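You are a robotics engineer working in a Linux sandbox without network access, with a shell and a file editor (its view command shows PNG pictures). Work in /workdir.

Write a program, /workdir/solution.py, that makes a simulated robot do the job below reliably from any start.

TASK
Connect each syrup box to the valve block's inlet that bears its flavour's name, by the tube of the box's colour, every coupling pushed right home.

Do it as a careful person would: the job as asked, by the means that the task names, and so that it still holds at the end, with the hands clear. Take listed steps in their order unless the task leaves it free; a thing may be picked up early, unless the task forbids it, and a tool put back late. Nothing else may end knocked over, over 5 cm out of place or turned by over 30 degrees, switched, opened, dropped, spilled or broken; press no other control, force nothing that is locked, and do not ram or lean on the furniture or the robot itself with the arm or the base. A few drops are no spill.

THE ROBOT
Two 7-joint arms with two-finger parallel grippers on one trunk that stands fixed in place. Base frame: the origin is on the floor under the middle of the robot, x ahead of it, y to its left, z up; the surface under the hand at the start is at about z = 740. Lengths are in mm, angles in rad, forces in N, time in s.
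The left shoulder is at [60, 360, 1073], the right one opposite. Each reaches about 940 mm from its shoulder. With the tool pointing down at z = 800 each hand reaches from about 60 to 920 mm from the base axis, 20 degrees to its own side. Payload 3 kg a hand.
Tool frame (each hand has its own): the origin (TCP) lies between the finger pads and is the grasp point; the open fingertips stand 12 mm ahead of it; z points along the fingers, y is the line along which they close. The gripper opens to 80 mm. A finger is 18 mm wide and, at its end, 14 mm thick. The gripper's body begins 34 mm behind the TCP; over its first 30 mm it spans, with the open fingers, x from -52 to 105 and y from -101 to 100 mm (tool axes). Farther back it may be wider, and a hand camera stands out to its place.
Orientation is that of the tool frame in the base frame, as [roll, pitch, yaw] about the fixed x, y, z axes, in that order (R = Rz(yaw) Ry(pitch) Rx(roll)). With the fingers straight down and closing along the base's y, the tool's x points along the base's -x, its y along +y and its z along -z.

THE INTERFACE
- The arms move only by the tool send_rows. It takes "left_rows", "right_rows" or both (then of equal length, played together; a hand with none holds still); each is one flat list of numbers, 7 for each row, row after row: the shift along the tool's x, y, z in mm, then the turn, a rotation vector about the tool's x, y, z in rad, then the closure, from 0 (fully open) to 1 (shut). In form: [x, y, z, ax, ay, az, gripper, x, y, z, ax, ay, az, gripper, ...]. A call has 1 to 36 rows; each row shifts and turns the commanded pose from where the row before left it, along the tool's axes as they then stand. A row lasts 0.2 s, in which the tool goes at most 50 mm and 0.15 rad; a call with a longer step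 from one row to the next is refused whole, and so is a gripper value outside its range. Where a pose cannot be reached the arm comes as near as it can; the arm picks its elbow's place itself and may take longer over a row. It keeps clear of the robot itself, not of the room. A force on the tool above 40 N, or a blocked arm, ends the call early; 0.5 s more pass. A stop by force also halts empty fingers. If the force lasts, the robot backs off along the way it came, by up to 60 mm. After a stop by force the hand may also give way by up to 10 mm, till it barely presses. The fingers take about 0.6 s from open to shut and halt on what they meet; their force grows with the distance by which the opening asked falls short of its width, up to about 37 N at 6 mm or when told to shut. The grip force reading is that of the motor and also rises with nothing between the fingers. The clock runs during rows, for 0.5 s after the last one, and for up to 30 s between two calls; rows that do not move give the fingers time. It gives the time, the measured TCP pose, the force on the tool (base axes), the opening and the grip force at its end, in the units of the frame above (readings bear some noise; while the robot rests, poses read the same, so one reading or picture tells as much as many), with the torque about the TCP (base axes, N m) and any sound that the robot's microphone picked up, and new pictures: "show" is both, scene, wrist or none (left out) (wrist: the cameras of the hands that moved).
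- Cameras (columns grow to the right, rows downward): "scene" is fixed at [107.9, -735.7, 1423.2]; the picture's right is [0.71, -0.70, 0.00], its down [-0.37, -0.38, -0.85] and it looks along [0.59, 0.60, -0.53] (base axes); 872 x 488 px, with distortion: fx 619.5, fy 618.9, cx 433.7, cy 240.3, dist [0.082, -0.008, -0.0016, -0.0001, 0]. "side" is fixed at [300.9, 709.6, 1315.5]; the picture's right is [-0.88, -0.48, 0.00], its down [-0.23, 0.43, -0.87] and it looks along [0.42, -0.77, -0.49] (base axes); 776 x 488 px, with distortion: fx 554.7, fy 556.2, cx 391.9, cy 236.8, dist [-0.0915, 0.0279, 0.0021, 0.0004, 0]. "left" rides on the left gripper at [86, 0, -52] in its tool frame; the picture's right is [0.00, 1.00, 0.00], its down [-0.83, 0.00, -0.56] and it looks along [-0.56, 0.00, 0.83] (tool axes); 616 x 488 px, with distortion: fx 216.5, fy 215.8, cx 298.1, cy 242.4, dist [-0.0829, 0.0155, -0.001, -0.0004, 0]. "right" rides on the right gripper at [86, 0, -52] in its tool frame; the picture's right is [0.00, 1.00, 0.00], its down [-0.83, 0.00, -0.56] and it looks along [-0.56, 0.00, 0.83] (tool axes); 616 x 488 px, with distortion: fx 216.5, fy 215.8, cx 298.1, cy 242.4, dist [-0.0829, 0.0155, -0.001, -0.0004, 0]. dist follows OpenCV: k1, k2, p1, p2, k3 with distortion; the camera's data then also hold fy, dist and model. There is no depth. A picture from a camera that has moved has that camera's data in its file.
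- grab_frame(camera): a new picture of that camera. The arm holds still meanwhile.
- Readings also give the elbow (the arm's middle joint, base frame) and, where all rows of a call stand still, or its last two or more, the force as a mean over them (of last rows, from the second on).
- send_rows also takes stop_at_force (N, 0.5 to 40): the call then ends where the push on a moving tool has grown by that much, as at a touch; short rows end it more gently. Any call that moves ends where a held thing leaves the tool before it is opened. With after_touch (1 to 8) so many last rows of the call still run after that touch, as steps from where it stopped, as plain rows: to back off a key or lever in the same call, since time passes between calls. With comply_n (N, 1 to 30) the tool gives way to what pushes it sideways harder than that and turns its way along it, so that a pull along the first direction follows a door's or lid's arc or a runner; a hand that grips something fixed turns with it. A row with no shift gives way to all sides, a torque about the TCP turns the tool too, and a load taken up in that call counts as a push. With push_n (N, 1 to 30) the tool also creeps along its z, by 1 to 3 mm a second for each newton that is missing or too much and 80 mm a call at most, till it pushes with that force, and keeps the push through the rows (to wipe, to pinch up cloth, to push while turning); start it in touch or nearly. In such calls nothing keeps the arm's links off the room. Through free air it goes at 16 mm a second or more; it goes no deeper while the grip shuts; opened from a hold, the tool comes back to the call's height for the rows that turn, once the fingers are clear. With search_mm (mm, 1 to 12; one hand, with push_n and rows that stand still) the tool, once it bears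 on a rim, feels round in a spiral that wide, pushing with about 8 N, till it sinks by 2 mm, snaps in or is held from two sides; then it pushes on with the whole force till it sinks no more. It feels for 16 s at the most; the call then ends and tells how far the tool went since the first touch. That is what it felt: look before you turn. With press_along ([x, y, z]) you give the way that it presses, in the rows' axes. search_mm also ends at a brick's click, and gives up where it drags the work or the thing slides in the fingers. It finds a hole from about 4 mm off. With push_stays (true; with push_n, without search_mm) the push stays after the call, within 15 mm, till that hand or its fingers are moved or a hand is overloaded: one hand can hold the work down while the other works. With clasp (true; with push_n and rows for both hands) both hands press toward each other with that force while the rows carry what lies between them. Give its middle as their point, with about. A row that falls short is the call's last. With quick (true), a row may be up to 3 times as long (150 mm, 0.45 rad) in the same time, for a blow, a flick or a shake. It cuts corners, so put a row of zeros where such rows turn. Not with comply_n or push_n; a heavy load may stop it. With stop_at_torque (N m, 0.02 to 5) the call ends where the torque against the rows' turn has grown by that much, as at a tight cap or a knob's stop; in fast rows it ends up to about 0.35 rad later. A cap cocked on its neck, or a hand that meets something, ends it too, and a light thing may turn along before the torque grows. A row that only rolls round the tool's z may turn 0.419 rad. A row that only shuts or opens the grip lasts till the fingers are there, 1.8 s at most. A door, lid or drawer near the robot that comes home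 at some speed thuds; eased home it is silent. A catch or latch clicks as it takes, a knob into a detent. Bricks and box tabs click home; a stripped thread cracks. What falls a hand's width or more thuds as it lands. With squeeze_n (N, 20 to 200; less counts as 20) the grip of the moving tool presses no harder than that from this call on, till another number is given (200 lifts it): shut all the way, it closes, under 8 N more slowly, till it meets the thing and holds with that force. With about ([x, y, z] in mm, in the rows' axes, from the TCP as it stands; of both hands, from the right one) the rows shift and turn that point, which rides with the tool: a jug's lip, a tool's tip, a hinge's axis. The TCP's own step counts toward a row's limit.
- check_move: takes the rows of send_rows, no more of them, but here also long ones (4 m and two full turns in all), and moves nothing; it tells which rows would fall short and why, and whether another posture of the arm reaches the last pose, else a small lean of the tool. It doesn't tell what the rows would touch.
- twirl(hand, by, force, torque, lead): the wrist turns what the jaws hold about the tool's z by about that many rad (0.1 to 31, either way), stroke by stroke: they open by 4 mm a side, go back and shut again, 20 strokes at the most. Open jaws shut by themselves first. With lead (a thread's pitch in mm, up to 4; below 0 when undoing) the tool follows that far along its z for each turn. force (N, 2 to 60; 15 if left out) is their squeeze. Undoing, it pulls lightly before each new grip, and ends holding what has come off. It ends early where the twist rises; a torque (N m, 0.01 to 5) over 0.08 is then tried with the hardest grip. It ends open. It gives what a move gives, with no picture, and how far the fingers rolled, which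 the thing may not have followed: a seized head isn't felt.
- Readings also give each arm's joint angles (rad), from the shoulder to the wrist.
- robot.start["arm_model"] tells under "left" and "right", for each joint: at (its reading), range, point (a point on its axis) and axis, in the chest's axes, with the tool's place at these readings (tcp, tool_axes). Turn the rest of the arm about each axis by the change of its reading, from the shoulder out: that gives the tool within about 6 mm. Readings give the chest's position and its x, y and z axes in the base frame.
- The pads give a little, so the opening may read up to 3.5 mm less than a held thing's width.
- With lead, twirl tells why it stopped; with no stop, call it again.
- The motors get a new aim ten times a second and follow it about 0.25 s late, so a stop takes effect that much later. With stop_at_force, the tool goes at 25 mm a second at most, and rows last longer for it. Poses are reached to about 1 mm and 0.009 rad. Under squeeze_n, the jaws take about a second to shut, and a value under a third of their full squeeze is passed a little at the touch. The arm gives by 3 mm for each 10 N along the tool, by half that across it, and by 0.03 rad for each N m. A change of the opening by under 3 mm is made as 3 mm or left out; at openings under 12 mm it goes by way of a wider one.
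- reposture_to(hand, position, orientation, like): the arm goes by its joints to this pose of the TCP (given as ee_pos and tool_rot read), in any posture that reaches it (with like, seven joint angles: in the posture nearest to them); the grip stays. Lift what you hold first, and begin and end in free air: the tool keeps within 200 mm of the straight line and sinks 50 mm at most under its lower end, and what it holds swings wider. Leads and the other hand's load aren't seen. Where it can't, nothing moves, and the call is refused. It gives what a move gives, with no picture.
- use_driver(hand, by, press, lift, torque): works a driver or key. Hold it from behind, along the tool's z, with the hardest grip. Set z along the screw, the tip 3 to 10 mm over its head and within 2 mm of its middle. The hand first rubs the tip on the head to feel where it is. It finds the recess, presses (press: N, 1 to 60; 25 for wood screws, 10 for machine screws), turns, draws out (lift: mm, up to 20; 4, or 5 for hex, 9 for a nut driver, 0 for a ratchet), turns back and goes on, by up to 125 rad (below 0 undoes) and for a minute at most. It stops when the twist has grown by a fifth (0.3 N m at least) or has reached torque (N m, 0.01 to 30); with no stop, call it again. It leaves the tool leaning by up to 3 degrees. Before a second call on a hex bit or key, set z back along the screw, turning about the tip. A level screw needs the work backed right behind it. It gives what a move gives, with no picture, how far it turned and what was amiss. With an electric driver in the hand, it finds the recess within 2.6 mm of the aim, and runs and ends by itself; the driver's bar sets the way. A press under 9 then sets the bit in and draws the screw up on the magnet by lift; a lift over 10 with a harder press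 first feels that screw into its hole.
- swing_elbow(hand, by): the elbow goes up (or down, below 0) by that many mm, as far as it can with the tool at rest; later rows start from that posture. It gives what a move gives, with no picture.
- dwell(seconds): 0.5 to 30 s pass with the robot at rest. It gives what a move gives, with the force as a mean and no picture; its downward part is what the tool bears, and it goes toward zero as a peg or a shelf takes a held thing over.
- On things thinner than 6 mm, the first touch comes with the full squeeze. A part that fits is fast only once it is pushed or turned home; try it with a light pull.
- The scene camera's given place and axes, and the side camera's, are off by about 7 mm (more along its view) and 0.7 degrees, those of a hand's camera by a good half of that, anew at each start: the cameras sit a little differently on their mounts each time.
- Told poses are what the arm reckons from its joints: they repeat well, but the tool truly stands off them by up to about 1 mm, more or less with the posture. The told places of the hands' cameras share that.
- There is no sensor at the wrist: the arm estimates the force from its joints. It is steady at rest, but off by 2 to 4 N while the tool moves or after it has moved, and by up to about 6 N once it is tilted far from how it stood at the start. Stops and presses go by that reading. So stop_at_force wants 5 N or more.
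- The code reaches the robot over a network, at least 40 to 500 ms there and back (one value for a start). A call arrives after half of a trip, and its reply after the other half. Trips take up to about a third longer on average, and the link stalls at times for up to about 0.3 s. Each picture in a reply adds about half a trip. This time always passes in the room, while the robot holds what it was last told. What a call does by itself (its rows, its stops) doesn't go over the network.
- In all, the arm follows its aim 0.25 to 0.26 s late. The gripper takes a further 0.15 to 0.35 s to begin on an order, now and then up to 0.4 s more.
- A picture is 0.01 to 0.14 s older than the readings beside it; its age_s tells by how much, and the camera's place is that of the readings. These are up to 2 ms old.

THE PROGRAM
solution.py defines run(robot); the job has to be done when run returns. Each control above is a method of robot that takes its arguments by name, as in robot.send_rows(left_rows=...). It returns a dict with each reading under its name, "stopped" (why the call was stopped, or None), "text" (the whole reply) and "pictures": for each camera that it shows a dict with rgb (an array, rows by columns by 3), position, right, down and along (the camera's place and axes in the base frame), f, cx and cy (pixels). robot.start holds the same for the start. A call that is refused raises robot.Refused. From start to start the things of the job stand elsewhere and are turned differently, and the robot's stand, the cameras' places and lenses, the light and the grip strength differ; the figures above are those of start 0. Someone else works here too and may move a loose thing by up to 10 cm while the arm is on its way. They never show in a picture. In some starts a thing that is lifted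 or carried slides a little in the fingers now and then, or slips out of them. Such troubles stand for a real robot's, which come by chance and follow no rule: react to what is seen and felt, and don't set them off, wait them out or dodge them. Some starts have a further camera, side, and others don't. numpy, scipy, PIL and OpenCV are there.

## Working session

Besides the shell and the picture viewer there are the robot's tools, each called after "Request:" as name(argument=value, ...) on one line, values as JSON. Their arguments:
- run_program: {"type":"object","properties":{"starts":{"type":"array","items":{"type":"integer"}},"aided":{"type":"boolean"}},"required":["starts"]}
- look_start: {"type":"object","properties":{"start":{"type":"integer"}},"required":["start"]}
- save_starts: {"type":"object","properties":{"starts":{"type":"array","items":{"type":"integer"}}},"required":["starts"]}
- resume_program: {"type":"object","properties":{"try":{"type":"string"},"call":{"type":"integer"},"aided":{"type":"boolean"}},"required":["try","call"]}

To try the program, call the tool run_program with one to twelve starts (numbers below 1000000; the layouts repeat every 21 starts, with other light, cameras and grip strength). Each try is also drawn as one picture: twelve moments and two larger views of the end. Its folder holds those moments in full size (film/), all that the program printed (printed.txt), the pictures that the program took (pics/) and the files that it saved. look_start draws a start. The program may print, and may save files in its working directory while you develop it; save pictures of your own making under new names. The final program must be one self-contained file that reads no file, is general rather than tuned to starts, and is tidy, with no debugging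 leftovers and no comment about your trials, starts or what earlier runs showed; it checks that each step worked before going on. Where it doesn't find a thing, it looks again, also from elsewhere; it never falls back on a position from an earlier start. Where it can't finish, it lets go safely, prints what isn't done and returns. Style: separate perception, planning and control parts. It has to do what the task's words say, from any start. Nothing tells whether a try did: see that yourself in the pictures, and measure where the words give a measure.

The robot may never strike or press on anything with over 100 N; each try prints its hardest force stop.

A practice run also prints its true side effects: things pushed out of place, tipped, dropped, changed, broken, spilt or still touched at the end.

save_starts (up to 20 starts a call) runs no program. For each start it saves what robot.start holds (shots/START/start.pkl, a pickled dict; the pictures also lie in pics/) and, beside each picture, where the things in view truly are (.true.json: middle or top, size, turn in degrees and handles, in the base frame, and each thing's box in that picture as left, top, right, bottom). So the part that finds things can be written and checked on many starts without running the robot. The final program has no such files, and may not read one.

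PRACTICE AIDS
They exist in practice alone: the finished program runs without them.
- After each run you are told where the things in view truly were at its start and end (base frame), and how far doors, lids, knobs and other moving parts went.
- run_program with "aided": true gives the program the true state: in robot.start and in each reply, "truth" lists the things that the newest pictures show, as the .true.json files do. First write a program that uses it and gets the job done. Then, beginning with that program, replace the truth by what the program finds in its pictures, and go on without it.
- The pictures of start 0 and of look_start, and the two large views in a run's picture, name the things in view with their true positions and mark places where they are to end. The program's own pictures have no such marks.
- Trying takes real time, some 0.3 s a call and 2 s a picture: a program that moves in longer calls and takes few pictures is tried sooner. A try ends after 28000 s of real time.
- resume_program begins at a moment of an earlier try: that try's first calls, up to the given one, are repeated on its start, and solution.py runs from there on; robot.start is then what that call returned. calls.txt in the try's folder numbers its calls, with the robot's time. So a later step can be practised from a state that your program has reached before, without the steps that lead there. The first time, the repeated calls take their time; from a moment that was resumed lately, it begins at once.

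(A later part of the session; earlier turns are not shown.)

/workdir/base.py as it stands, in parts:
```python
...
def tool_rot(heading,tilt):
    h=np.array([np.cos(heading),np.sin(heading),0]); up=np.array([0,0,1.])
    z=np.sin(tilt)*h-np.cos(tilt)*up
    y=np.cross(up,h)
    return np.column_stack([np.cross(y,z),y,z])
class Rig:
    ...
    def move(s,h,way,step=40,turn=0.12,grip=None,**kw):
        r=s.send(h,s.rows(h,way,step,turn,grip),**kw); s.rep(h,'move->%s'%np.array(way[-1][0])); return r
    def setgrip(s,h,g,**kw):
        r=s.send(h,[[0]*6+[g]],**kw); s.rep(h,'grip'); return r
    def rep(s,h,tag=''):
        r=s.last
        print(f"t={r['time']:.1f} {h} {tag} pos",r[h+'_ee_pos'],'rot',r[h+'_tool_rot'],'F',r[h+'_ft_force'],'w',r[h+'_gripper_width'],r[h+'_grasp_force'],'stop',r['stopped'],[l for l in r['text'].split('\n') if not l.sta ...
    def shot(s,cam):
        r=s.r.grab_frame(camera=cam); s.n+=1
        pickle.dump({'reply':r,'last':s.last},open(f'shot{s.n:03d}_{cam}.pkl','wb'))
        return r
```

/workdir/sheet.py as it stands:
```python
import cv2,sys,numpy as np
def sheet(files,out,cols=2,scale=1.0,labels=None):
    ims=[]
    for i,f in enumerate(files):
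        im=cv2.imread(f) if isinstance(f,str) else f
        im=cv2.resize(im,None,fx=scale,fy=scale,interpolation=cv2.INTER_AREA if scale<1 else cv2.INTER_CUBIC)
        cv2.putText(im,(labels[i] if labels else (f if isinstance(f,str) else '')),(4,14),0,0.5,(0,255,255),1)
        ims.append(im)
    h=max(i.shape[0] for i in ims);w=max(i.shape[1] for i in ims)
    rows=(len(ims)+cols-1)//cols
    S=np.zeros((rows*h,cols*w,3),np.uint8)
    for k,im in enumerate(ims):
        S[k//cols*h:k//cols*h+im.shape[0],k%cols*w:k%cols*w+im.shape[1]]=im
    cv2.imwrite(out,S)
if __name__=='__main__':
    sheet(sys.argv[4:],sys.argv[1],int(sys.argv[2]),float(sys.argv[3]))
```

View /workdir/view/a.jpg

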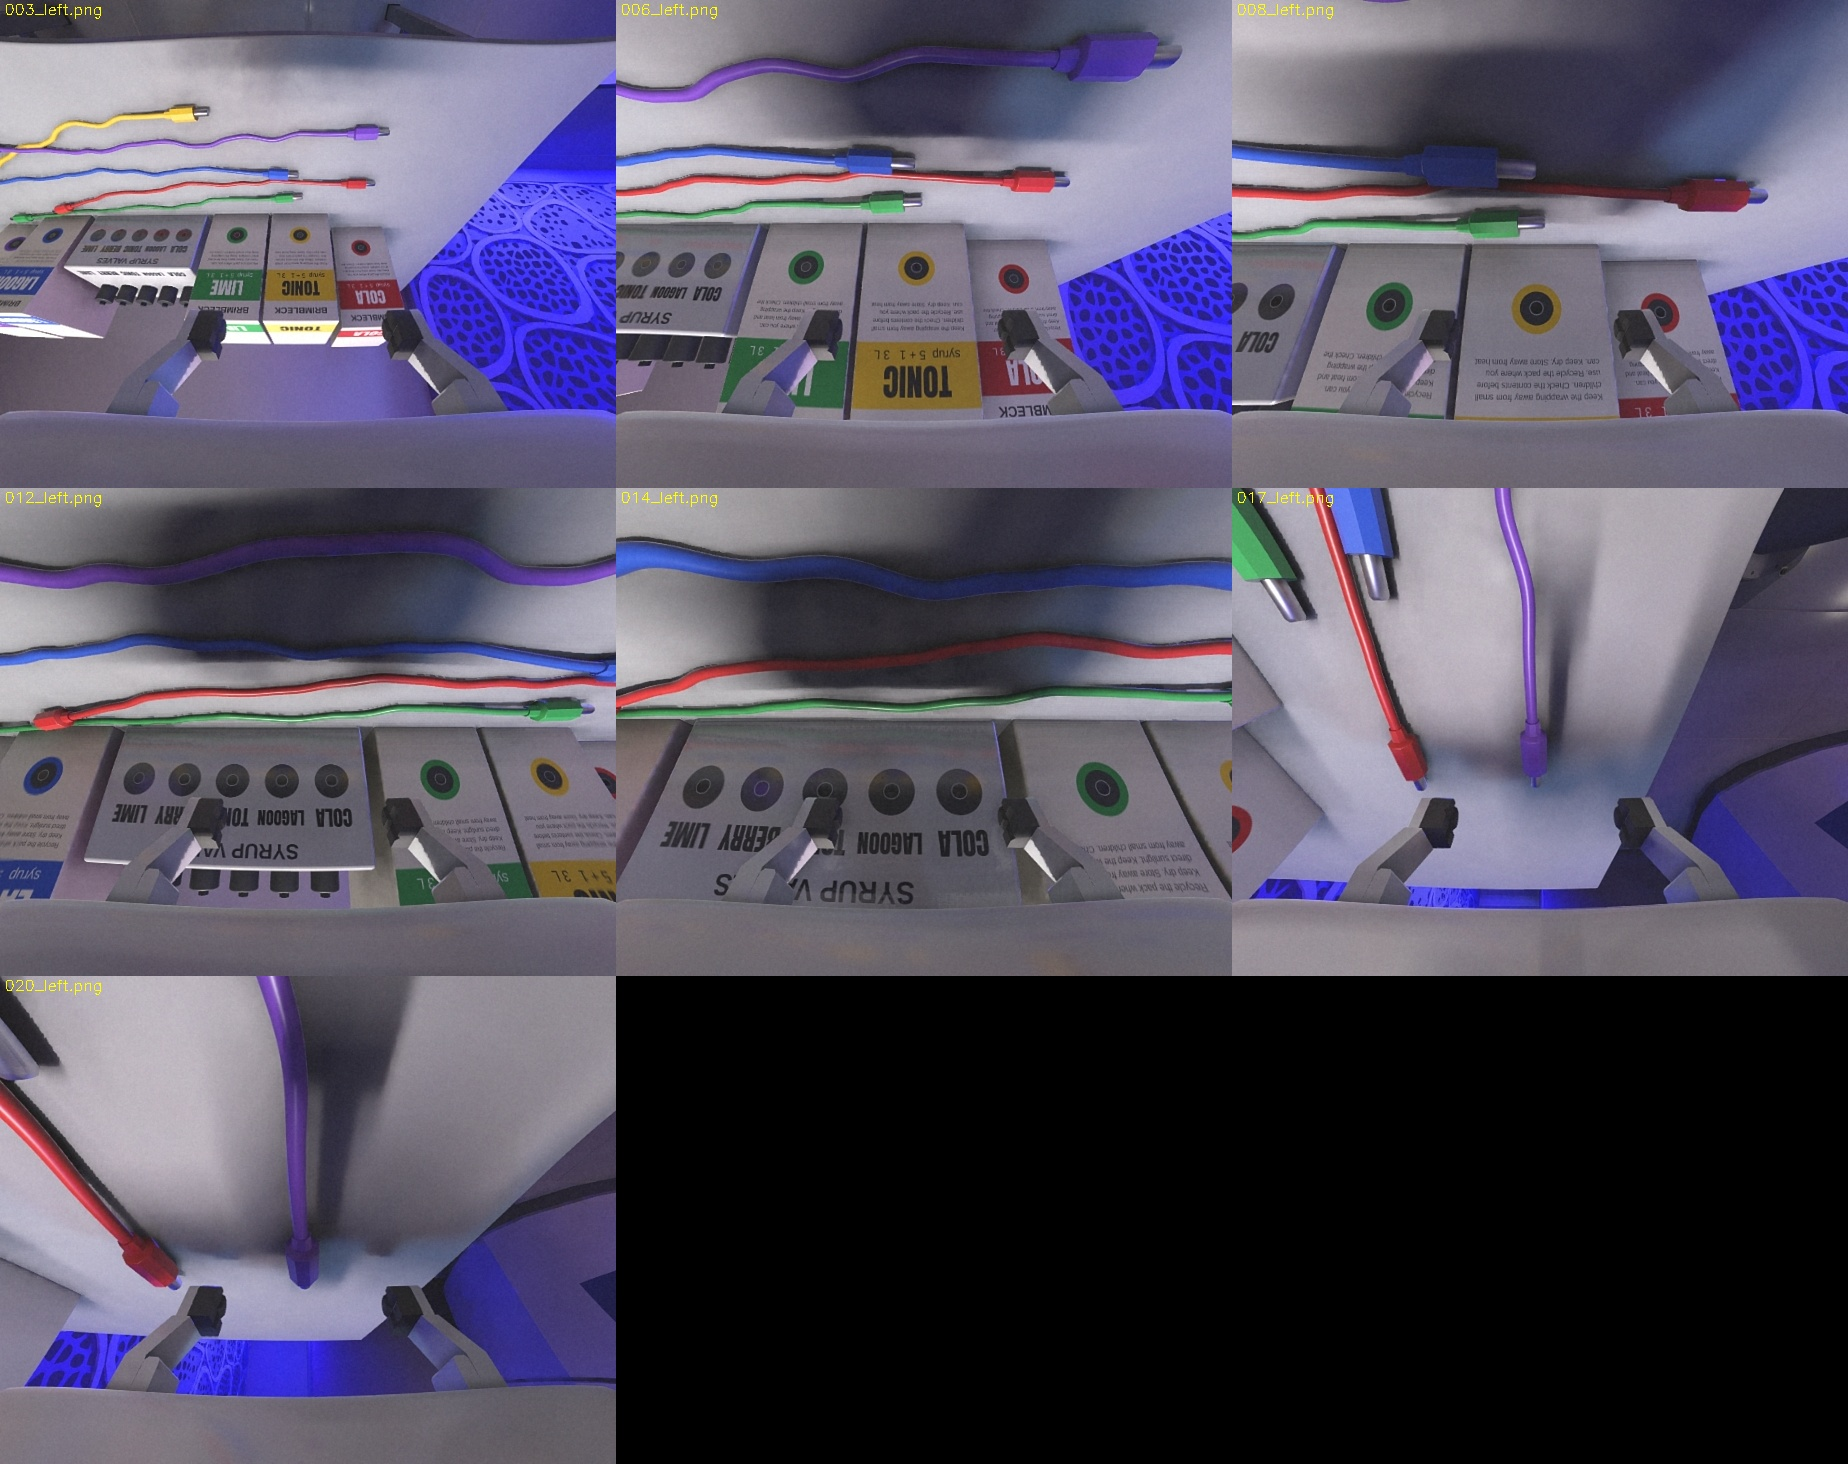

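```bash
cd /workdir; python3 -c "
import cv2
from sheet import sheet
P='runs/003_start0/pics/'
r=lambda f:cv2.imread(P+f)
up=lambda im,s:cv2.resize(im,None,fx=s,fy=s,interpolation=cv2.INTER_CUBIC)
sheet([up(r('008_left.png')[130:350,120:380],3),up(r('014_left.png')[230:400,40:400],2.4),up(r('021_side.png')[150:450,150:500],2.4),up(r('009_scene.png')[0:300,150:500],2.4)],'view/a.jpg',2)
"
```

```text
(no output)
```

View /workdir/view/a.jpg

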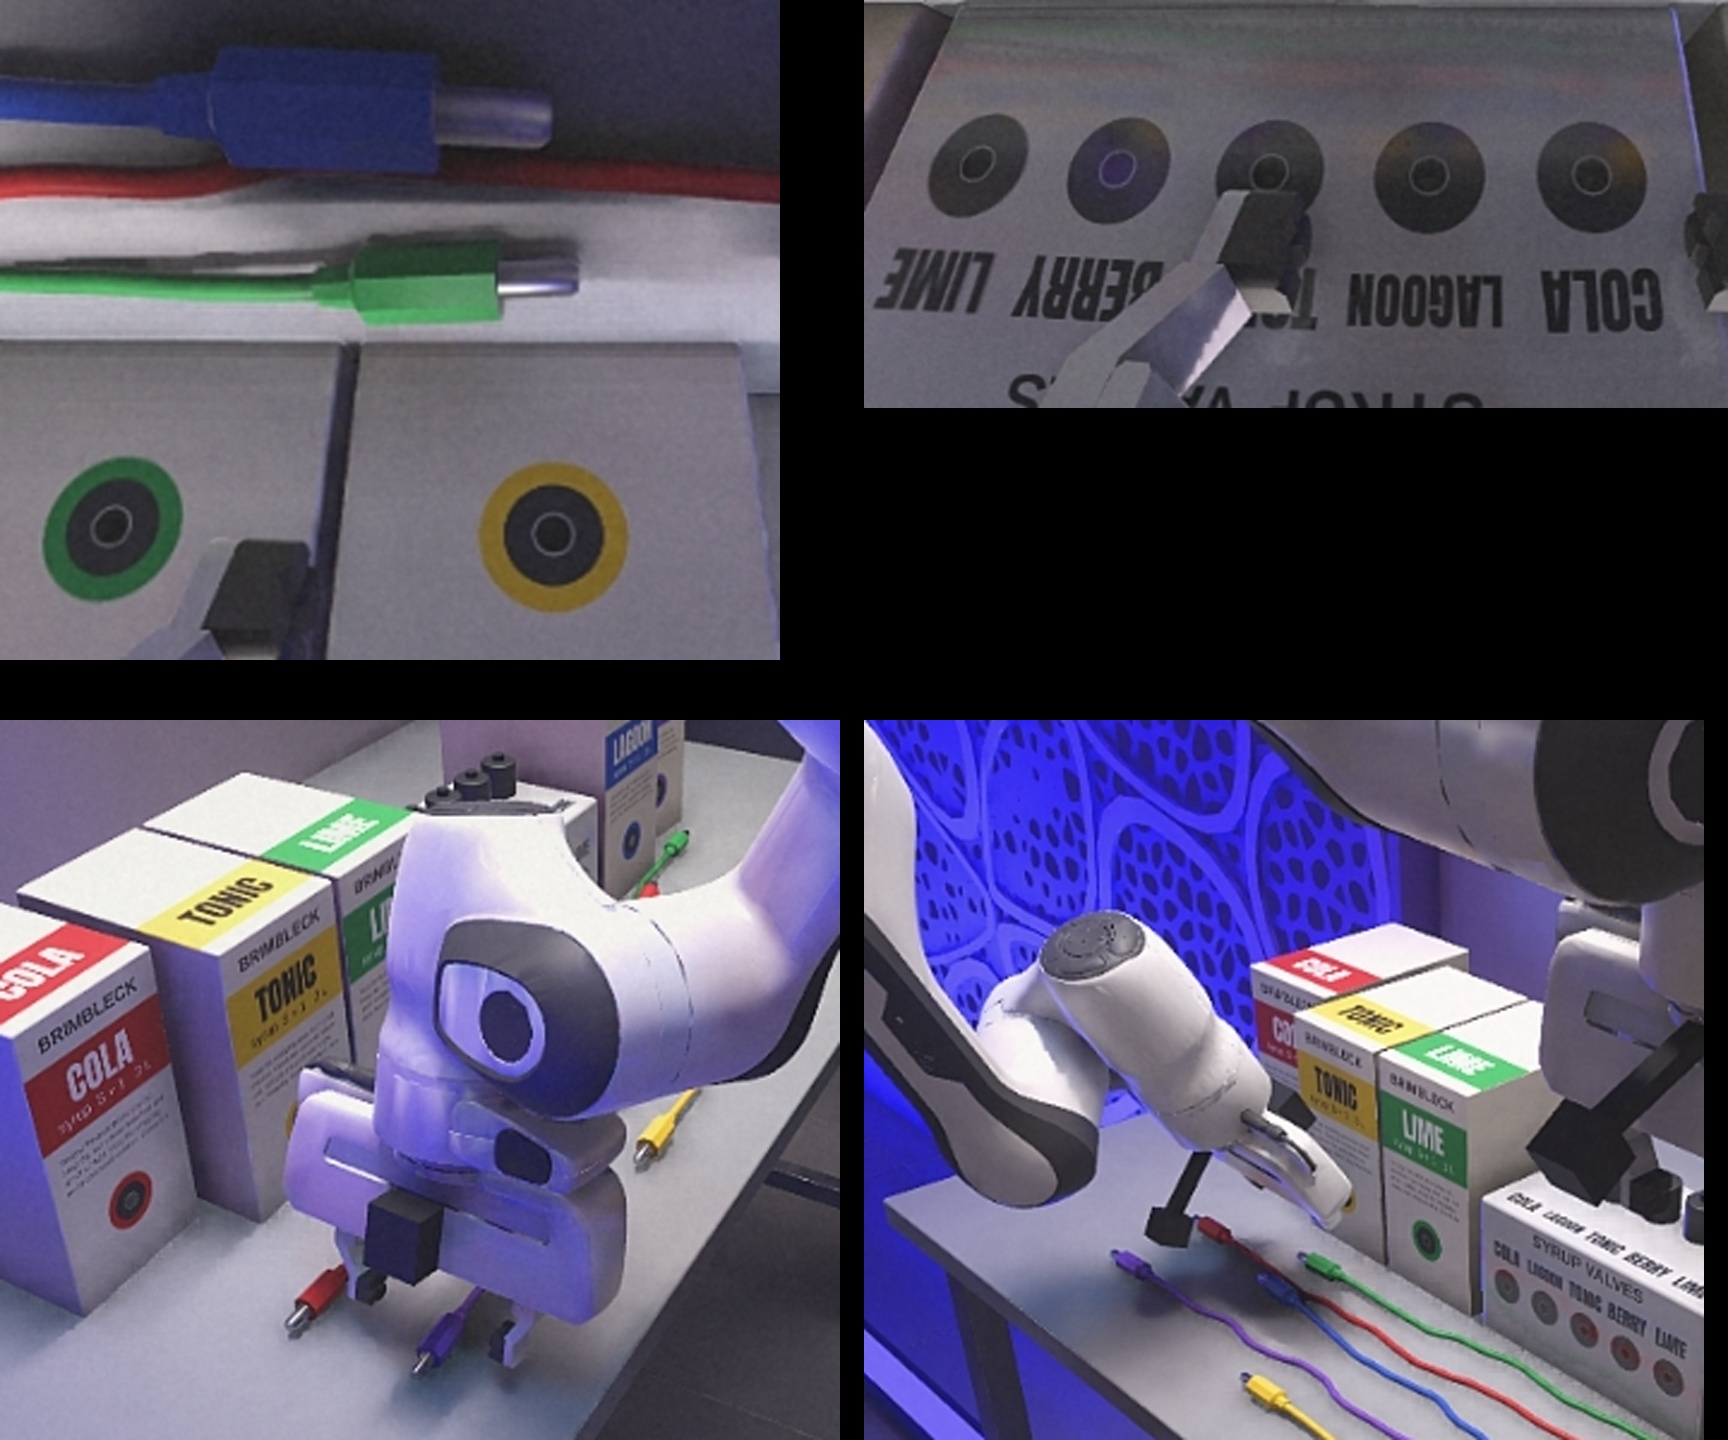

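```bash
cd /workdir; cat > camu.py <<'E'
import numpy as np, cv2, json
class Cam:
    def __init__(s,d,rgb=None):
        s.p=np.array(d['position'],float); M=np.column_stack([d['right'],d['down'],d['along']]).astype(float)
        u,_,v=np.linalg.svd(M); s.R=u@v
        s.K=np.array([[d['f'],0,d['cx']],[0,d.get('fy',d['f']),d['cy']],[0,0,1.]]); s.D=np.array(d.get('dist',[0]*5),float); s.rgb=d.get('rgb',rgb)
    @staticmethod
    def load(stem):
        return Cam(json.load(open(stem+'.json')),cv2.imread(stem+'.png')[:,:,::-1].copy())
    def project(s,P):
        P=np.asarray(P,float); q=(P-s.p)@s.R; x=q[...,0]/q[...,2]; y=q[...,1]/q[...,2]
        k1,k2,p1,p2,k3=s.D; r=x*x+y*y; g=1+r*(k1+r*(k2+r*k3))
        return np.stack([s.K[0,0]*(x*g+2*p1*x*y+p2*(r+2*x*x))+s.K[0,2],s.K[1,1]*(y*g+p1*(r+2*y*y)+2*p2*x*y)+s.K[1,2]],-1)
    def ray(s,uv):
        uv=np.asarray(uv,float).reshape(-1,1,2)
        n=cv2.undistortPointsIter(uv,s.K,s.D,None,None,(3,50,1e-9)).reshape(-1,2)
        d=np.c_[n,np.ones(len(n))]@s.R.T
        return d/np.linalg.norm(d,axis=1)[:,None]
    def hit(s,uv,axis,val):
        d=s.ray(uv); return s.p+d*((val-s.p[axis])/d[:,axis])[:,None]
    def rect(s,o,a,b,na,nb):
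        P=np.array(o)+np.arange(na)[None,:,None]*np.array(a)+np.arange(nb)[:,None,None]*np.array(b)
        uv=s.project(P).astype(np.float32)
        return cv2.remap(s.rgb,uv[...,0],uv[...,1],cv2.INTER_CUBIC)
def tri(obs):
    A=np.zeros((3,3));b=np.zeros(3)
    for c,uv in obs:
        d=c.ray(uv)[0];M=np.eye(3)-np.outer(d,d);A+=M;b+=M@c.p
    X=np.linalg.solve(A,b); return X,[np.round(c.project(X)-uv,1) for c,uv in obs]
E
python3 -c "
from camu import *
np.set_printoptions(precision=1,suppress=True)
P='runs/003_start0/pics/'
c={k:Cam.load(P+k+'_left') for k in ['003','006','008','012','014','017']}
print('tonic',tri([(c['003'],(300,235)),(c['006'],(300.5,267)),(c['008'],(304.2,307.5)),(c['012'],(548,287))]))
print('lime',tri([(c['003'],(236.5,235)),(c['006'],(190,267)),(c['008'],(157,304.5)),(c['012'],(440,291)),(c['014'],(484.5,299))]))
print('cola',tri([(c['003'],(360,247)),(c['006'],(397.5,278))]))
for n,a,b in [('i1',(331,292),(342.8,302.3)),('i2',(282,292),(276.3,302.3)),('i4',(184.5,291),(145.3,299.8)),('i5',(139,290),(87.2,298.5))]:
  print(n,tri([(c['012'],a),(c['014'],b)]))
ims=[c['008'].rect([795,300,900],[0,-.25,0],[0,0,-.25],1100,660),c['012'].rect([795,100,900],[0,-.25,0],[0,0,-.25],1100,660),c['006'].rect([780,330,748],[0,-.25,0],[-.25,0,0],1100,660),c['008'].rect([780,330,748],[0,-.25,0],[-.25,0,0],1100,660)]
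for im in ims:
  for k in range(0,1100,40): cv2.line(im,(k,0),(k,8),(255,255,0))
  for k in range(0,660,40): cv2.line(im,(0,k),(8,k),(255,255,0))
from sheet import sheet
sheet([i[:,:,::-1].copy() for i in ims],'view/a.jpg',2,0.9)
"
```

```text
tonic (array([799.7, 193.4, 790.8]), [array([0.3, 1.2]), array([-0.5, -0. ]), array([-1.1, -1.5]), array([ 1.7, -1. ])])
lime (array([799.5,  83. , 791.4]), [array([0.5, 1.5]), array([-0.7, -0.2]), array([-1.4, -0.2]), array([-0.3, -1.3]), array([ 1.4, -1.4])])
cola (array([829.3, 303.7, 793.8]), [array([-0.1,  0.1]), array([ 0.2, -0.1])])
i1 (array([791.9, -13.8, 793.6]), [array([-0.,  0.]), array([ 0., -0.])])
i2 (array([802.8, -54. , 791.3]), [array([0.3, 0.2]), array([-0.4, -0.3])])
i4 (array([ 799.5, -138.1,  792. ]), [array([0. , 0.1]), array([-0. , -0.1])])
i5 (array([ 800.1, -180.6,  792.2]), [array([0. , 0.3]), array([-0. , -0.4])])
```

View /workdir/view/a.jpg

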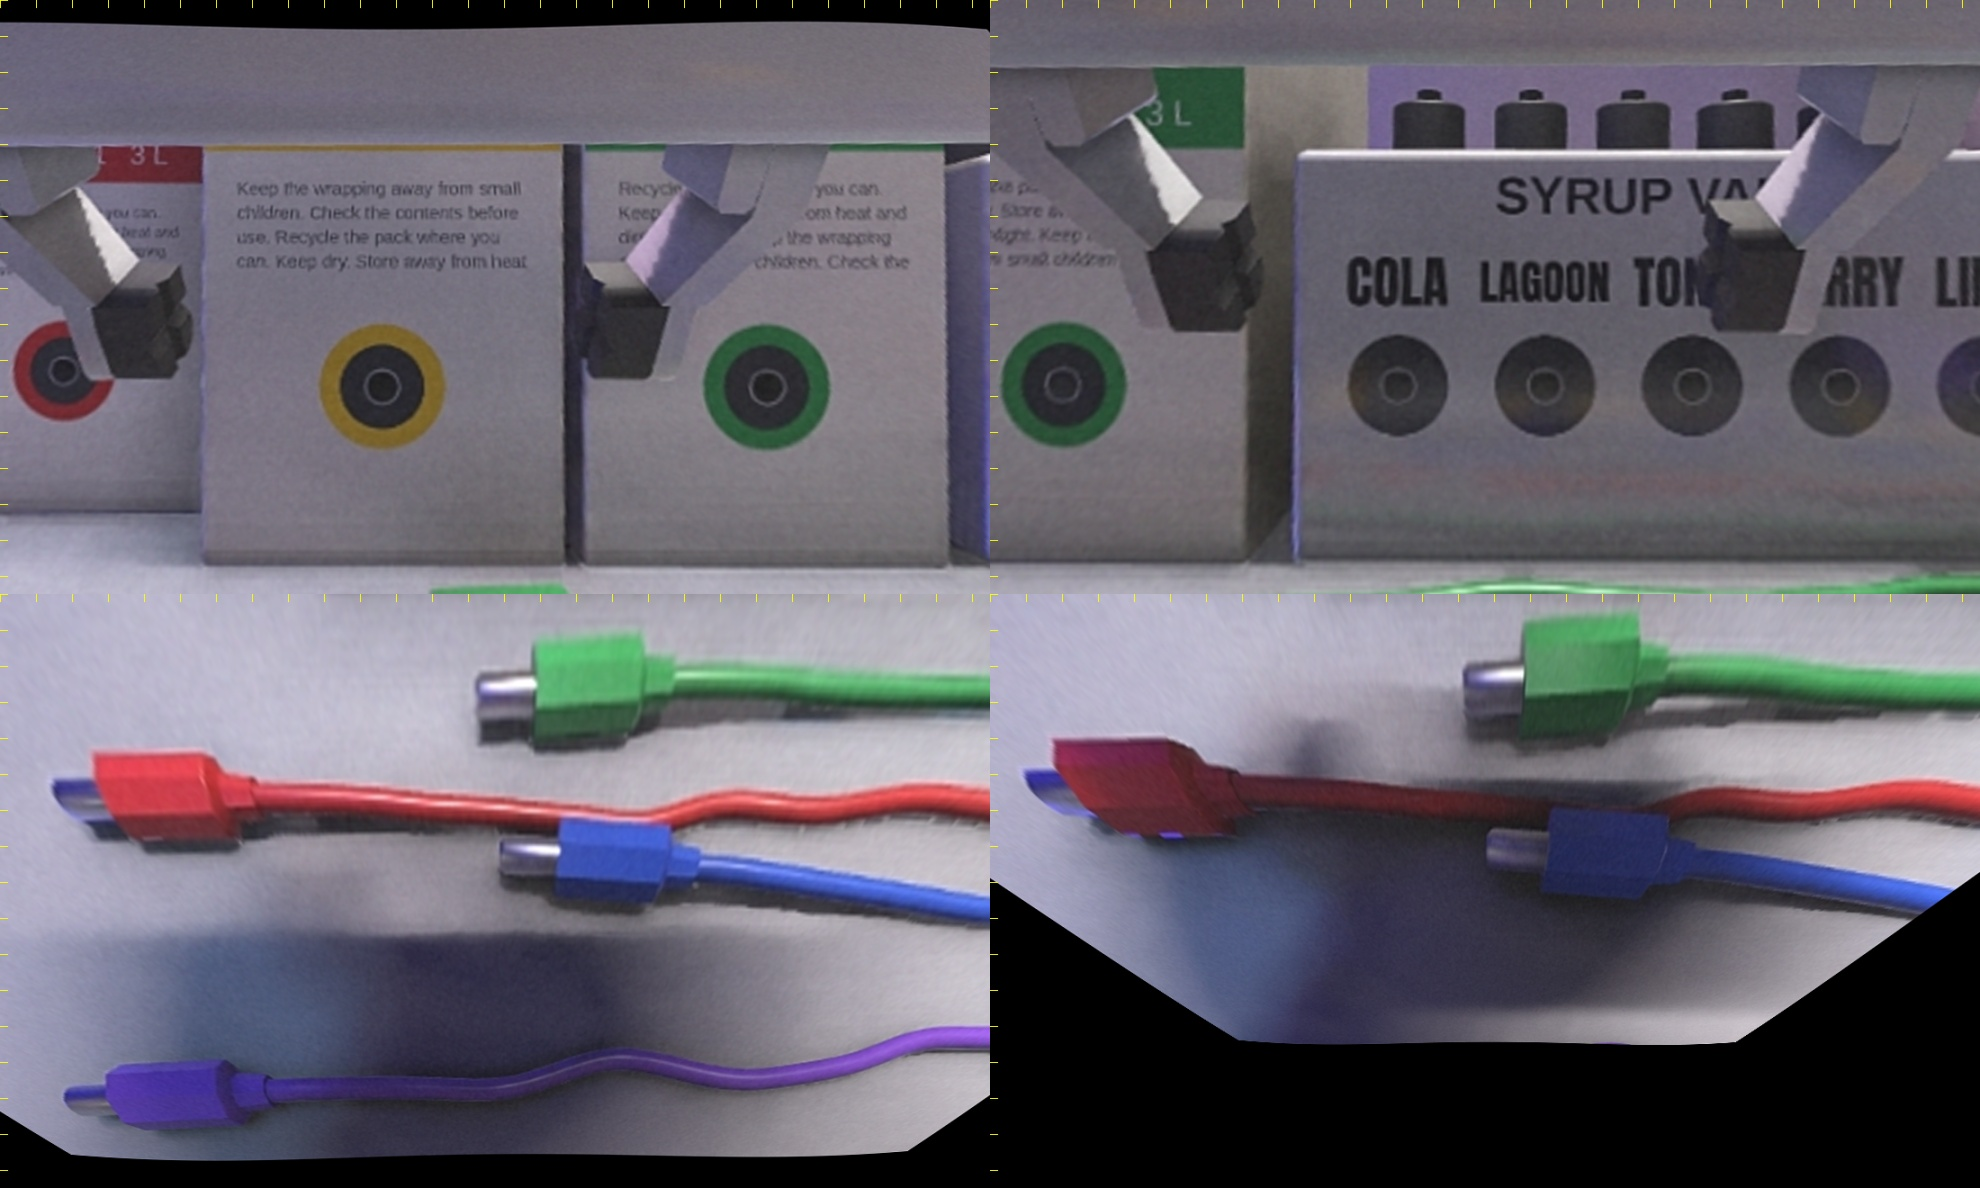

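```bash
cd /workdir; sed -i "s/if not l.startswith(('left_','right_','time','chest'))/if not l.startswith(('left_','right_','time','chest','left joints','right joints'))/" base.py; cat > solution.py <<'E'
import sys,os
sys.path.insert(0,'/workdir')
from base import *
def run(robot):
    g=Rig(robot); d=np.radians; L='left'
    g.move('right',[([560,-400,1100],tool_rot(0,0))])
    g.move(L,[([620,430,850],tool_rot(d(0),d(0)))],grip=0.85)
    for th in (0,20,26,30,34,38):
        R=tool_rot(d(30),d(th))
        g.move(L,[([720,470,800],R),([720,470,775],R)])
        print('TABLE',th); g.move(L,[([720,470,745],R)],step=1.5,stop_at_force=6); print(g.last['left_moment'])
        g.move(L,[([720,470,800],R)])
    g.move(L,[([700,400,860],tool_rot(0,d(20))),([730,190,830],tool_rot(0,d(20)))])
    for th in (10,20,26,30,34,38):
        R=tool_rot(0,d(th))
        g.move(L,[([735,190,797],R),([745+th*.5,190,797],R)])
        print('BOX',th); g.move(L,[([790,190,797],R)],step=1.5,stop_at_force=6); print(g.last['left_moment'])
        if th==26: g.shot('side'); g.shot('left'); print([t for t in g.r.grab_frame(camera='scene')['truth'] if 'box' in t['name']])
        g.move(L,[([735,190,797],R)])
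    g.move(L,[([735,-55,800],R)])
    for th in (10,20,26,30):
        R=tool_rot(0,d(th))
        g.move(L,[([735,-55,797],R),([745+th*.5,-55,797],R)])
        print('BLOCK',th); g.move(L,[([800,-55,797],R)],step=1.5,stop_at_force=6); print(g.last['left_moment'])
        g.move(L,[([735,-55,797],R)])
E
```

```text
(no output)
```

Request:
run_program(starts=[0], aided=true)

```text
start 0: the program ran to its end; ended at 107 s after 55 calls; force stops 0; side effects: none; picture: runs/004_start0/film.png
truly, at the start (base frame, mm): red tube middle [730.0, 8.0, 744.0]; red coupling middle [718.0, 281.0, 748.0], turned 100.0 degrees; red coupling middle [769.0, -263.0, 748.0], turned 71.0 degrees; yellow tube middle [654.0, -217.0, 744.0]; yellow coupling middle [610.0, 52.0, 748.0], turned 9.0 degrees; yellow coupling middle [711.0, -484.0, 748.0], turned 50.0 degrees; green tube middle [773.0, -106.0, 744.0]; green coupling middle [749.0, 167.0, 748.0], turned 91.0 degrees; green coupling middle [794.0, -379.0, 748.0], turned 15.0 degrees; blue tube middle [698.0, -114.0, 744.0]; blue coupling middle [702.0, 160.0, 748.0], turned 43.0 degrees; blue coupling middle [711.0, -387.0, 748.0], turned 48.0 degrees; purple tube middle [649.0, 3.0, 744.0]; purple coupling middle [635.0, 276.0, 748.0], turned 17.0 degrees; purple coupling middle [643.0, -271.0, 748.0], turned -95.0 degrees; tonic syrup box middle [880.0, 190.0, 840.0], turned -90.0 degrees
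truly, at the end (base frame, mm): red tube middle [730.0, 8.0, 744.0]; red coupling middle [718.0, 281.0, 748.0], turned 100.0 degrees; red coupling middle [769.0, -263.0, 748.0], turned 71.0 degrees; yellow tube middle [654.0, -217.0, 744.0]; yellow coupling middle [610.0, 52.0, 748.0], turned 9.0 degrees; yellow coupling middle [711.0, -484.0, 748.0], turned 50.0 degrees; green tube middle [773.0, -106.0, 744.0]; green coupling middle [749.0, 167.0, 748.0], turned 91.0 degrees; green coupling middle [794.0, -379.0, 748.0], turned 15.0 degrees; blue tube middle [698.0, -114.0, 744.0]; blue coupling middle [702.0, 160.0, 748.0], turned 43.0 degrees; blue coupling middle [711.0, -387.0, 748.0], turned 48.0 degrees; purple tube middle [649.0, 3.0, 744.0]; purple coupling middle [635.0, 276.0, 748.0], turned 17.0 degrees; purple coupling middle [643.0, -271.0, 748.0], turned -95.0 degrees; valve block middle [860.0, -100.0, 818.0], turned -90.0 degrees
ft hand): the force on the tool changed by as much as was asked; the commanded pose now lies on the row's line, as far along as the tool got"]
[0.02, -0.32, -0.05]
t=90.7 left move->[735 -55 797] pos [734.9, -55.5, 798.0] rot [-3.14, 0.176, 3.14] F [0.6, -2.3, 1.3] w 11.5 0.0 stop None []
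t=92.1 left move->[755. -55. 797.] pos [754.1, -55.0, 796.5] rot [-3.14, 0.344, 3.141] F [-1.6, 0.5, 0.5] w 11.5 0.1 stop None []
BLOCK 20
t=94.4 left move->[800 -55 797] pos [761.9, -54.8, 796.9] rot [-3.14, 0.347, -3.142] F [-2.0, -0.1, -0.4] w 11.5 0.0 stop stopped in row 7 (left hand): the force on the tool changed by as much as was asked; the commanded pose now lies on the row's line, as far along as the tool got ["stopped in row 7 (left hand): the force on the tool changed by as much as was asked; the commanded pose now lies on the row's line, as far along as the tool got"]
[0.06, -0.3, -0.05]
t=95.4 left move->[735 -55 797] pos [735.0, -54.0, 795.7] rot [3.138, 0.353, 3.141] F [1.1, -0.6, -0.8] w 11.5 0.2 stop None []
t=96.6 left move->[758. -55. 797.] pos [757.4, -55.8, 797.2] rot [-3.138, 0.452, -3.14] F [0.2, -0.4, -0.2] w 11.5 0.1 stop None []
BLOCK 26
t=99.4 left move->[800 -55 797] pos [768.6, -55.6, 797.0] rot [-3.138, 0.455, -3.14] F [-1.1, -0.4, 0.4] w 11.5 0.1 stop stopped in row 10 (left hand): the force on the tool changed by as much as was asked; the commanded pose now lies on the row's line, as far along as the tool got ["stopped in row 10 (left hand): the force on the tool changed by as much as was asked; the commanded pose now lies on the row's line, as far along as the tool got"]
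[0.22, -0.2, -0.1]
t=100.7 left move->[735 -55 797] pos [734.3, -55.4, 798.3] rot [3.14, 0.449, 3.141] F [0.2, 0.1, -1.1] w 11.5 0.1 stop None []
t=102.1 left move->[760. -55. 797.] pos [760.8, -54.4, 796.8] rot [3.14, 0.524, 3.141] F [-0.1, -1.9, -0.8] w 11.5 0.1 stop None []
BLOCK 30
t=105.6 left move->[800 -55 797] pos [776.5, -54.6, 797.5] rot [3.14, 0.525, -3.142] F [-1.0, -0.9, -0.1] w 11.5 0.1 stop stopped in row 13 (left hand): the force on the tool changed by as much as was asked; the commanded pose now lies on the row's line, as far along as the tool got ["stopped in row 13 (left hand): the force on the tool changed by as much as was asked; the commanded pose now lies on the row's line, as far along as the tool got"]
[0.23, -0.18, 0.12]
t=106.8 left move->[735 -55 797] pos [735.5, -54.7, 796.7] rot [3.141, 0.525, -3.14] F [1.7, -0.9, 0.0] w 11.5 0.0 stop None []
```

```bash
cd /workdir; grep -A2 -E "^(TABLE|BOX|BLOCK|\[\{)" $(ls -d runs/*/ | tail -1)printed.txt | cut -c1-260
```

```text
TABLE 0
t=10.8 left move->[720 470 745] pos [719.4, 469.7, 752.4] rot [3.14, 0.002, -2.622] F [-1.2, -0.8, 1.9] w 11.5 0.0 stop stopped in row 17 (left hand): the force on the tool changed by as much as was asked; the commanded pose now lies on the row's line, as far 
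[0.06, -0.12, -0.05]
--
TABLE 20
t=17.9 left move->[720 470 745] pos [720.1, 469.9, 754.9] rot [-3.136, 0.346, -2.613] F [-1.1, -0.2, 1.3] w 11.5 0.1 stop stopped in row 16 (left hand): the force on the tool changed by as much as was asked; the commanded pose now lies on the row's line, as fa
[0.12, -0.09, 0.08]
--
TABLE 26
t=24.6 left move->[720 470 745] pos [719.6, 470.0, 755.3] rot [-3.138, 0.448, -2.618] F [-0.6, 0.6, 0.5] w 11.5 0.0 stop stopped in row 17 (left hand): the force on the tool changed by as much as was asked; the commanded pose now lies on the row's line, as far
[-0.02, -0.1, -0.04]
--
TABLE 30
t=31.4 left move->[720 470 745] pos [720.6, 470.3, 755.4] rot [3.14, 0.527, -2.62] F [-1.3, 1.1, -0.3] w 11.5 0.1 stop stopped in row 17 (left hand): the force on the tool changed by as much as was asked; the commanded pose now lies on the row's line, as far a
[0.04, -0.11, -0.03]
--
TABLE 34
t=38.6 left move->[720 470 745] pos [720.1, 470.6, 755.6] rot [3.136, 0.592, -2.623] F [0.8, 0.7, 1.6] w 11.5 0.0 stop stopped in row 16 (left hand): the force on the tool changed by as much as was asked; the commanded pose now lies on the row's line, as far a
[0.1, 0.14, 0.04]
--
TABLE 38
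t=45.3 left move->[720 470 745] pos [719.5, 470.8, 760.6] rot [3.136, 0.663, -2.625] F [-0.8, 0.2, 1.2] w 11.5 0.0 stop stopped in row 12 (left hand): the force on the tool changed by as much as was asked; the commanded pose now lies on the row's line, as far 
[0.09, 0.05, -0.11]
--
BOX 10
t=52.7 left move->[790 190 797] pos [752.2, 189.7, 797.6] rot [3.14, 0.18, 3.141] F [-1.8, 0.6, 0.1] w 11.5 0.0 stop stopped in row 5 (left hand): the force on the tool changed by as much as was asked; the commanded pose now lies on the row's line, as far alon
[0.08, -0.18, 0.03]
--
BOX 20
t=57.5 left move->[790 190 797] pos [762.0, 189.5, 797.9] rot [-3.141, 0.351, -3.14] F [-0.3, -0.7, -0.1] w 11.5 0.1 stop stopped in row 7 (left hand): the force on the tool changed by as much as was asked; the commanded pose now lies on the row's line, as far
[0.02, 0.0, 0.11]
--
BOX 26
t=62.6 left move->[790 190 797] pos [768.5, 189.1, 796.6] rot [3.142, 0.454, -3.138] F [-2.0, -0.5, -0.2] w 11.5 0.1 stop stopped in row 10 (left hand): the force on the tool changed by as much as was asked; the commanded pose now lies on the row's line, as fa
[0.19, -0.34, -0.01]
[{'name': 'tonic syrup box', 'centre': [880.0, 190.0, 840.0], 'size': [105.0, 170.0, 200.0], 'yaw': -90.0, 'tilt': 0, 'foot_top_z': [740.0, 940.0]}]
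t=65.3 left move->[735 190 797] pos [734.7, 190.2, 797.4] rot [-3.14, 0.454, 3.137] F [1.0, 0.2, 0.9] w 11.5 0.0 stop None []
t=66.6 left move->[760. 190. 797.] pos [759.7, 189.5, 797.1] rot [3.142, 0.518, 3.14] F [-0.5, -0.8, -0.3] w 11.5 0.0 stop None []
BOX 30
t=69.7 left move->[790 190 797] pos [773.0, 189.4, 797.4] rot [3.134, 0.529, 3.138] F [-2.1, -1.4, 0.1] w 11.5 0.1 stop stopped in row 12 (left hand): the force on the tool changed by as much as was asked; the commanded pose now lies on the row's line, as far 
[0.25, -0.27, 0.05]
--
BOX 34
t=75.6 left move->[790 190 797] pos [777.4, 190.0, 797.0] rot [3.14, 0.593, 3.14] F [-0.6, -0.3, 0.5] w 11.5 0.1 stop stopped in row 13 (left hand): the force on the tool changed by as much as was asked; the commanded pose now lies on the row's line, as far al
[0.16, -0.19, 0.09]
--
BOX 38
t=81.8 left move->[790 190 797] pos [780.8, 189.8, 795.6] rot [3.138, 0.663, -3.141] F [-1.7, -0.4, 1.7] w 11.5 0.1 stop stopped in row 15 (left hand): the force on the tool changed by as much as was asked; the commanded pose now lies on the row's line, as far
[0.22, -0.06, 0.09]
--
BLOCK 10
t=89.5 left move->[800 -55 797] pos [752.1, -54.4, 796.5] rot [3.138, 0.178, 3.14] F [-1.6, -1.2, 1.4] w 11.5 0.0 stop stopped in row 4 (left hand): the force on the tool changed by as much as was asked; the commanded pose now lies on the row's line, as far al
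[0.02, -0.32, -0.05]
--
BLOCK 20
t=94.4 left move->[800 -55 797] pos [761.9, -54.8, 796.9] rot [-3.14, 0.347, -3.142] F [-2.0, -0.1, -0.4] w 11.5 0.0 stop stopped in row 7 (left hand): the force on the tool changed by as much as was asked; the commanded pose now lies on the row's line, as far
[0.06, -0.3, -0.05]
--
BLOCK 26
t=99.4 left move->[800 -55 797] pos [768.6, -55.6, 797.0] rot [-3.138, 0.455, -3.14] F [-1.1, -0.4, 0.4] w 11.5 0.1 stop stopped in row 10 (left hand): the force on the tool changed by as much as was asked; the commanded pose now lies on the row's line, as far
[0.22, -0.2, -0.1]
--
BLOCK 30
t=105.6 left move->[800 -55 797] pos [776.5, -54.6, 797.5] rot [3.14, 0.525, -3.142] F [-1.0, -0.9, -0.1] w 11.5 0.1 stop stopped in row 13 (left hand): the force on the tool changed by as much as was asked; the commanded pose now lies on the row's line, as fa
[0.23, -0.18, 0.12]
```

```bash
cd /workdir; python3 - <<'E'
s=open('base.py').read()
i=s.index("    def rep(");j=s.index("    def shot")
s=s[:i]+'''    def rep(s,h,tag=''):
        r=s.last
        ex=[l[:150] for l in r['text'].split('\\n') if not l.startswith(('left_','right_','time','chest','left joints','right joints'))]
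        print(f"t={r['time']:.1f} {h[0]} {tag} pos",r[h+'_ee_pos'],'F',r[h+'_ft_force'],'M',r[h+'_moment'],'w',r[h+'_gripper_width'],r[h+'_grasp_force'],ex or '')
    def truth(s,*words,cam='scene'):
        T=s.r.grab_frame(camera=cam)['truth']
        for t in T:
            if any(w in t['name'] for w in words): print('   T',t['name'],t['centre'],t.get('tilt'),t.get('corners',[0]*3)[::2] if 'tube' in t['name'] else t.get('yaw'))
        return T
'''+s[j:]
open('base.py','w').write(s)
E
cat > solution.py <<'E'
import sys,os
sys.path.insert(0,'/workdir')
from base import *
def run(robot):
    g=Rig(robot); d=np.radians; L='left'
    g.move('right',[([560,-400,1100],tool_rot(0,0))])
    R=tool_rot(d(90),d(30))
    g.move(L,[([610,80,900],R),([610,39,790],R)],grip=0.62); g.shot(L)
    g.move(L,[([610,39,756.7],R)],step=8); g.shot(L)
    g.setgrip(L,1.0); g.shot(L); g.truth('yellow')
    g.move(L,[([610,39,830],R)],step=15); g.shot(L); g.truth('yellow')
    R=tool_rot(0,d(30))
    g.move(L,[([680,190,830],R),([740,190,799],R)],step=25); g.shot(L); g.truth('yellow'); g.shot('side')
    for x in (750,754,756,758,760,762,764,766,768,770,772,774,776):
        g.move(L,[([x,190,799],R)],step=2)
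    g.shot(L); g.truth('yellow','tonic'); g.shot('side')
E
```

```text
(no output)
```

Request:
run_program(starts=[0], aided=true)

```text
start 0: the program ran to its end; ended at 38 s after 31 calls; force stops 0; side effects: w tonic tube a is still touched; picture: runs/005_start0/film.png
truly, at the start (base frame, mm): red tube middle [730.0, 8.0, 744.0]; red coupling middle [718.0, 281.0, 748.0], turned 100.0 degrees; red coupling middle [769.0, -263.0, 748.0], turned 71.0 degrees; yellow tube middle [654.0, -217.0, 744.0]; yellow coupling middle [610.0, 52.0, 748.0], turned 9.0 degrees; yellow coupling middle [711.0, -484.0, 748.0], turned 50.0 degrees; green tube middle [773.0, -106.0, 744.0]; green coupling middle [749.0, 167.0, 748.0], turned 91.0 degrees; green coupling middle [794.0, -379.0, 748.0], turned 15.0 degrees; blue tube middle [698.0, -114.0, 744.0]; blue coupling middle [702.0, 160.0, 748.0], turned 43.0 degrees; blue coupling middle [711.0, -387.0, 748.0], turned 48.0 degrees; purple tube middle [649.0, 3.0, 744.0]; purple coupling middle [635.0, 276.0, 748.0], turned 17.0 degrees; purple coupling middle [643.0, -271.0, 748.0], turned -95.0 degrees; tonic syrup box middle [880.0, 190.0, 840.0], turned -90.0 degrees
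truly, at the end (base frame, mm): red tube middle [730.0, 8.0, 744.0]; red coupling middle [718.0, 281.0, 748.0], turned 100.0 degrees; red coupling middle [769.0, -263.0, 748.0], turned 71.0 degrees; yellow tube middle [661.0, -5.0, 754.0]; yellow coupling middle [790.0, 187.0, 791.0], turned 7.0 degrees; yellow coupling middle [653.0, -271.0, 749.0], turned -169.0 degrees; green tube middle [773.0, -106.0, 744.0]; green coupling middle [749.0, 167.0, 748.0], turned 91.0 degrees; green coupling middle [794.0, -379.0, 748.0], turned 15.0 degrees; blue tube middle [698.0, -114.0, 744.0]; blue coupling middle [702.0, 160.0, 748.0], turned 43.0 degrees; blue coupling middle [711.0, -387.0, 748.0], turned 48.0 degrees; purple tube middle [645.0, 4.0, 745.0]; purple coupling middle [635.0, 277.0, 749.0], turned 171.0 degrees; purple coupling middle [632.0, -270.0, 749.0], turned -84.0 degrees; tonic syrup box middle [891.0, 188.0, 840.0], turned -90.0 degrees
9 
   T yellow tube [653.0, -217.0, 744.0] None [[609.0, 27.0, 748.0], [707.0, -460.0, 749.0]]
   T yellow coupling [609.0, 52.0, 748.0] 90 25.0
   T yellow coupling [711.0, -484.0, 749.0] 90 -175.0
t=12.6 l move->[610  39 830] pos [609.8, 39.7, 830.1] F [1.3, 0.3, -3.2] M [0.19, 0.09, 0.01] w 14.8 36.6 
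   T yellow tube [649.0, -209.0, 765.0] None [[609.0, 27.0, 821.0], [704.0, -449.0, 749.0]]
   T yellow coupling [609.0, 52.0, 821.0] 90 16.0
   T yellow coupling [710.0, -473.0, 749.0] 90 -166.0
t=17.8 l move->[740 190 799] pos [741.0, 189.7, 798.5] F [-0.5, -0.9, -0.3] M [0.07, -0.09, 0.1] w 14.8 36.3 
   T yellow tube [641.0, -9.0, 755.0] None [[675.0, 172.0, 780.0], [650.0, -250.0, 748.0]]
   T yellow coupling [753.0, 189.0, 790.0] 90 -79.0
   T yellow coupling [657.0, -274.0, 749.0] 91 -168.0
t=21.1 l move->[750 190 799] pos [749.5, 190.1, 798.9] F [-0.5, -0.3, -0.8] M [0.05, -0.08, 0.03] w 14.8 37.2 
t=22.7 l move->[754 190 799] pos [754.0, 190.6, 799.0] F [-1.1, -0.2, -0.7] M [-0.03, -0.15, -0.05] w 14.8 36.5 
t=24.0 l move->[756 190 799] pos [756.2, 189.6, 799.4] F [-1.1, 0.7, -0.7] M [-0.09, -0.15, -0.06] w 14.8 37.1 
t=25.0 l move->[758 190 799] pos [757.8, 190.1, 799.2] F [-0.1, 0.1, -0.8] M [-0.03, -0.04, -0.06] w 14.8 36.6 
t=26.3 l move->[760 190 799] pos [759.6, 190.5, 800.1] F [-2.4, 0.6, -0.2] M [-0.07, -0.1, -0.07] w 14.8 37.0 
t=27.7 l move->[762 190 799] pos [761.2, 190.2, 799.8] F [-6.5, 1.7, 2.3] M [-0.01, -0.15, -0.03] w 14.8 37.5 
t=28.9 l move->[764 190 799] pos [765.0, 190.4, 799.7] F [-4.7, 2.3, 1.8] M [-0.05, -0.31, -0.06] w 14.8 37.3 
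t=29.9 l move->[766 190 799] pos [765.4, 190.5, 799.5] F [-7.5, 3.5, 4.2] M [0.03, -0.27, 0.02] w 14.8 37.0 
t=31.2 l move->[768 190 799] pos [766.2, 190.5, 799.7] F [-12.4, 4.5, 6.0] M [0.05, -0.37, 0.1] w 14.8 37.0 
t=32.4 l move->[770 190 799] pos [766.8, 190.5, 799.1] F [-24.5, 7.2, 9.2] M [0.05, -0.26, 0.11] w 14.8 37.0 
t=33.8 l move->[772 190 799] pos [769.9, 189.4, 797.8] F [-30.7, 7.3, 10.8] M [-0.11, -0.06, 0.14] w 14.8 36.7 
t=35.3 l move->[774 190 799] pos [778.8, 187.8, 797.3] F [-13.5, 1.8, 4.3] M [-0.06, -0.09, 0.09] w 14.8 37.1 
t=36.5 l move->[776 190 799] pos [778.8, 187.9, 797.4] F [-2.6, -3.1, -1.2] M [-0.09, -0.05, -0.03] w 14.8 37.0 
   T yellow tube [661.0, -6.0, 754.0] None [[717.0, 175.0, 778.0], [649.0, -247.0, 749.0]]
   T yellow coupling [790.0, 187.0, 791.0] 94 7.0
   T yellow coupling [654.0, -271.0, 749.0] 90 -169.0
   T tonic syrup box [891.0, 188.0, 840.0] 0 -90.0
```

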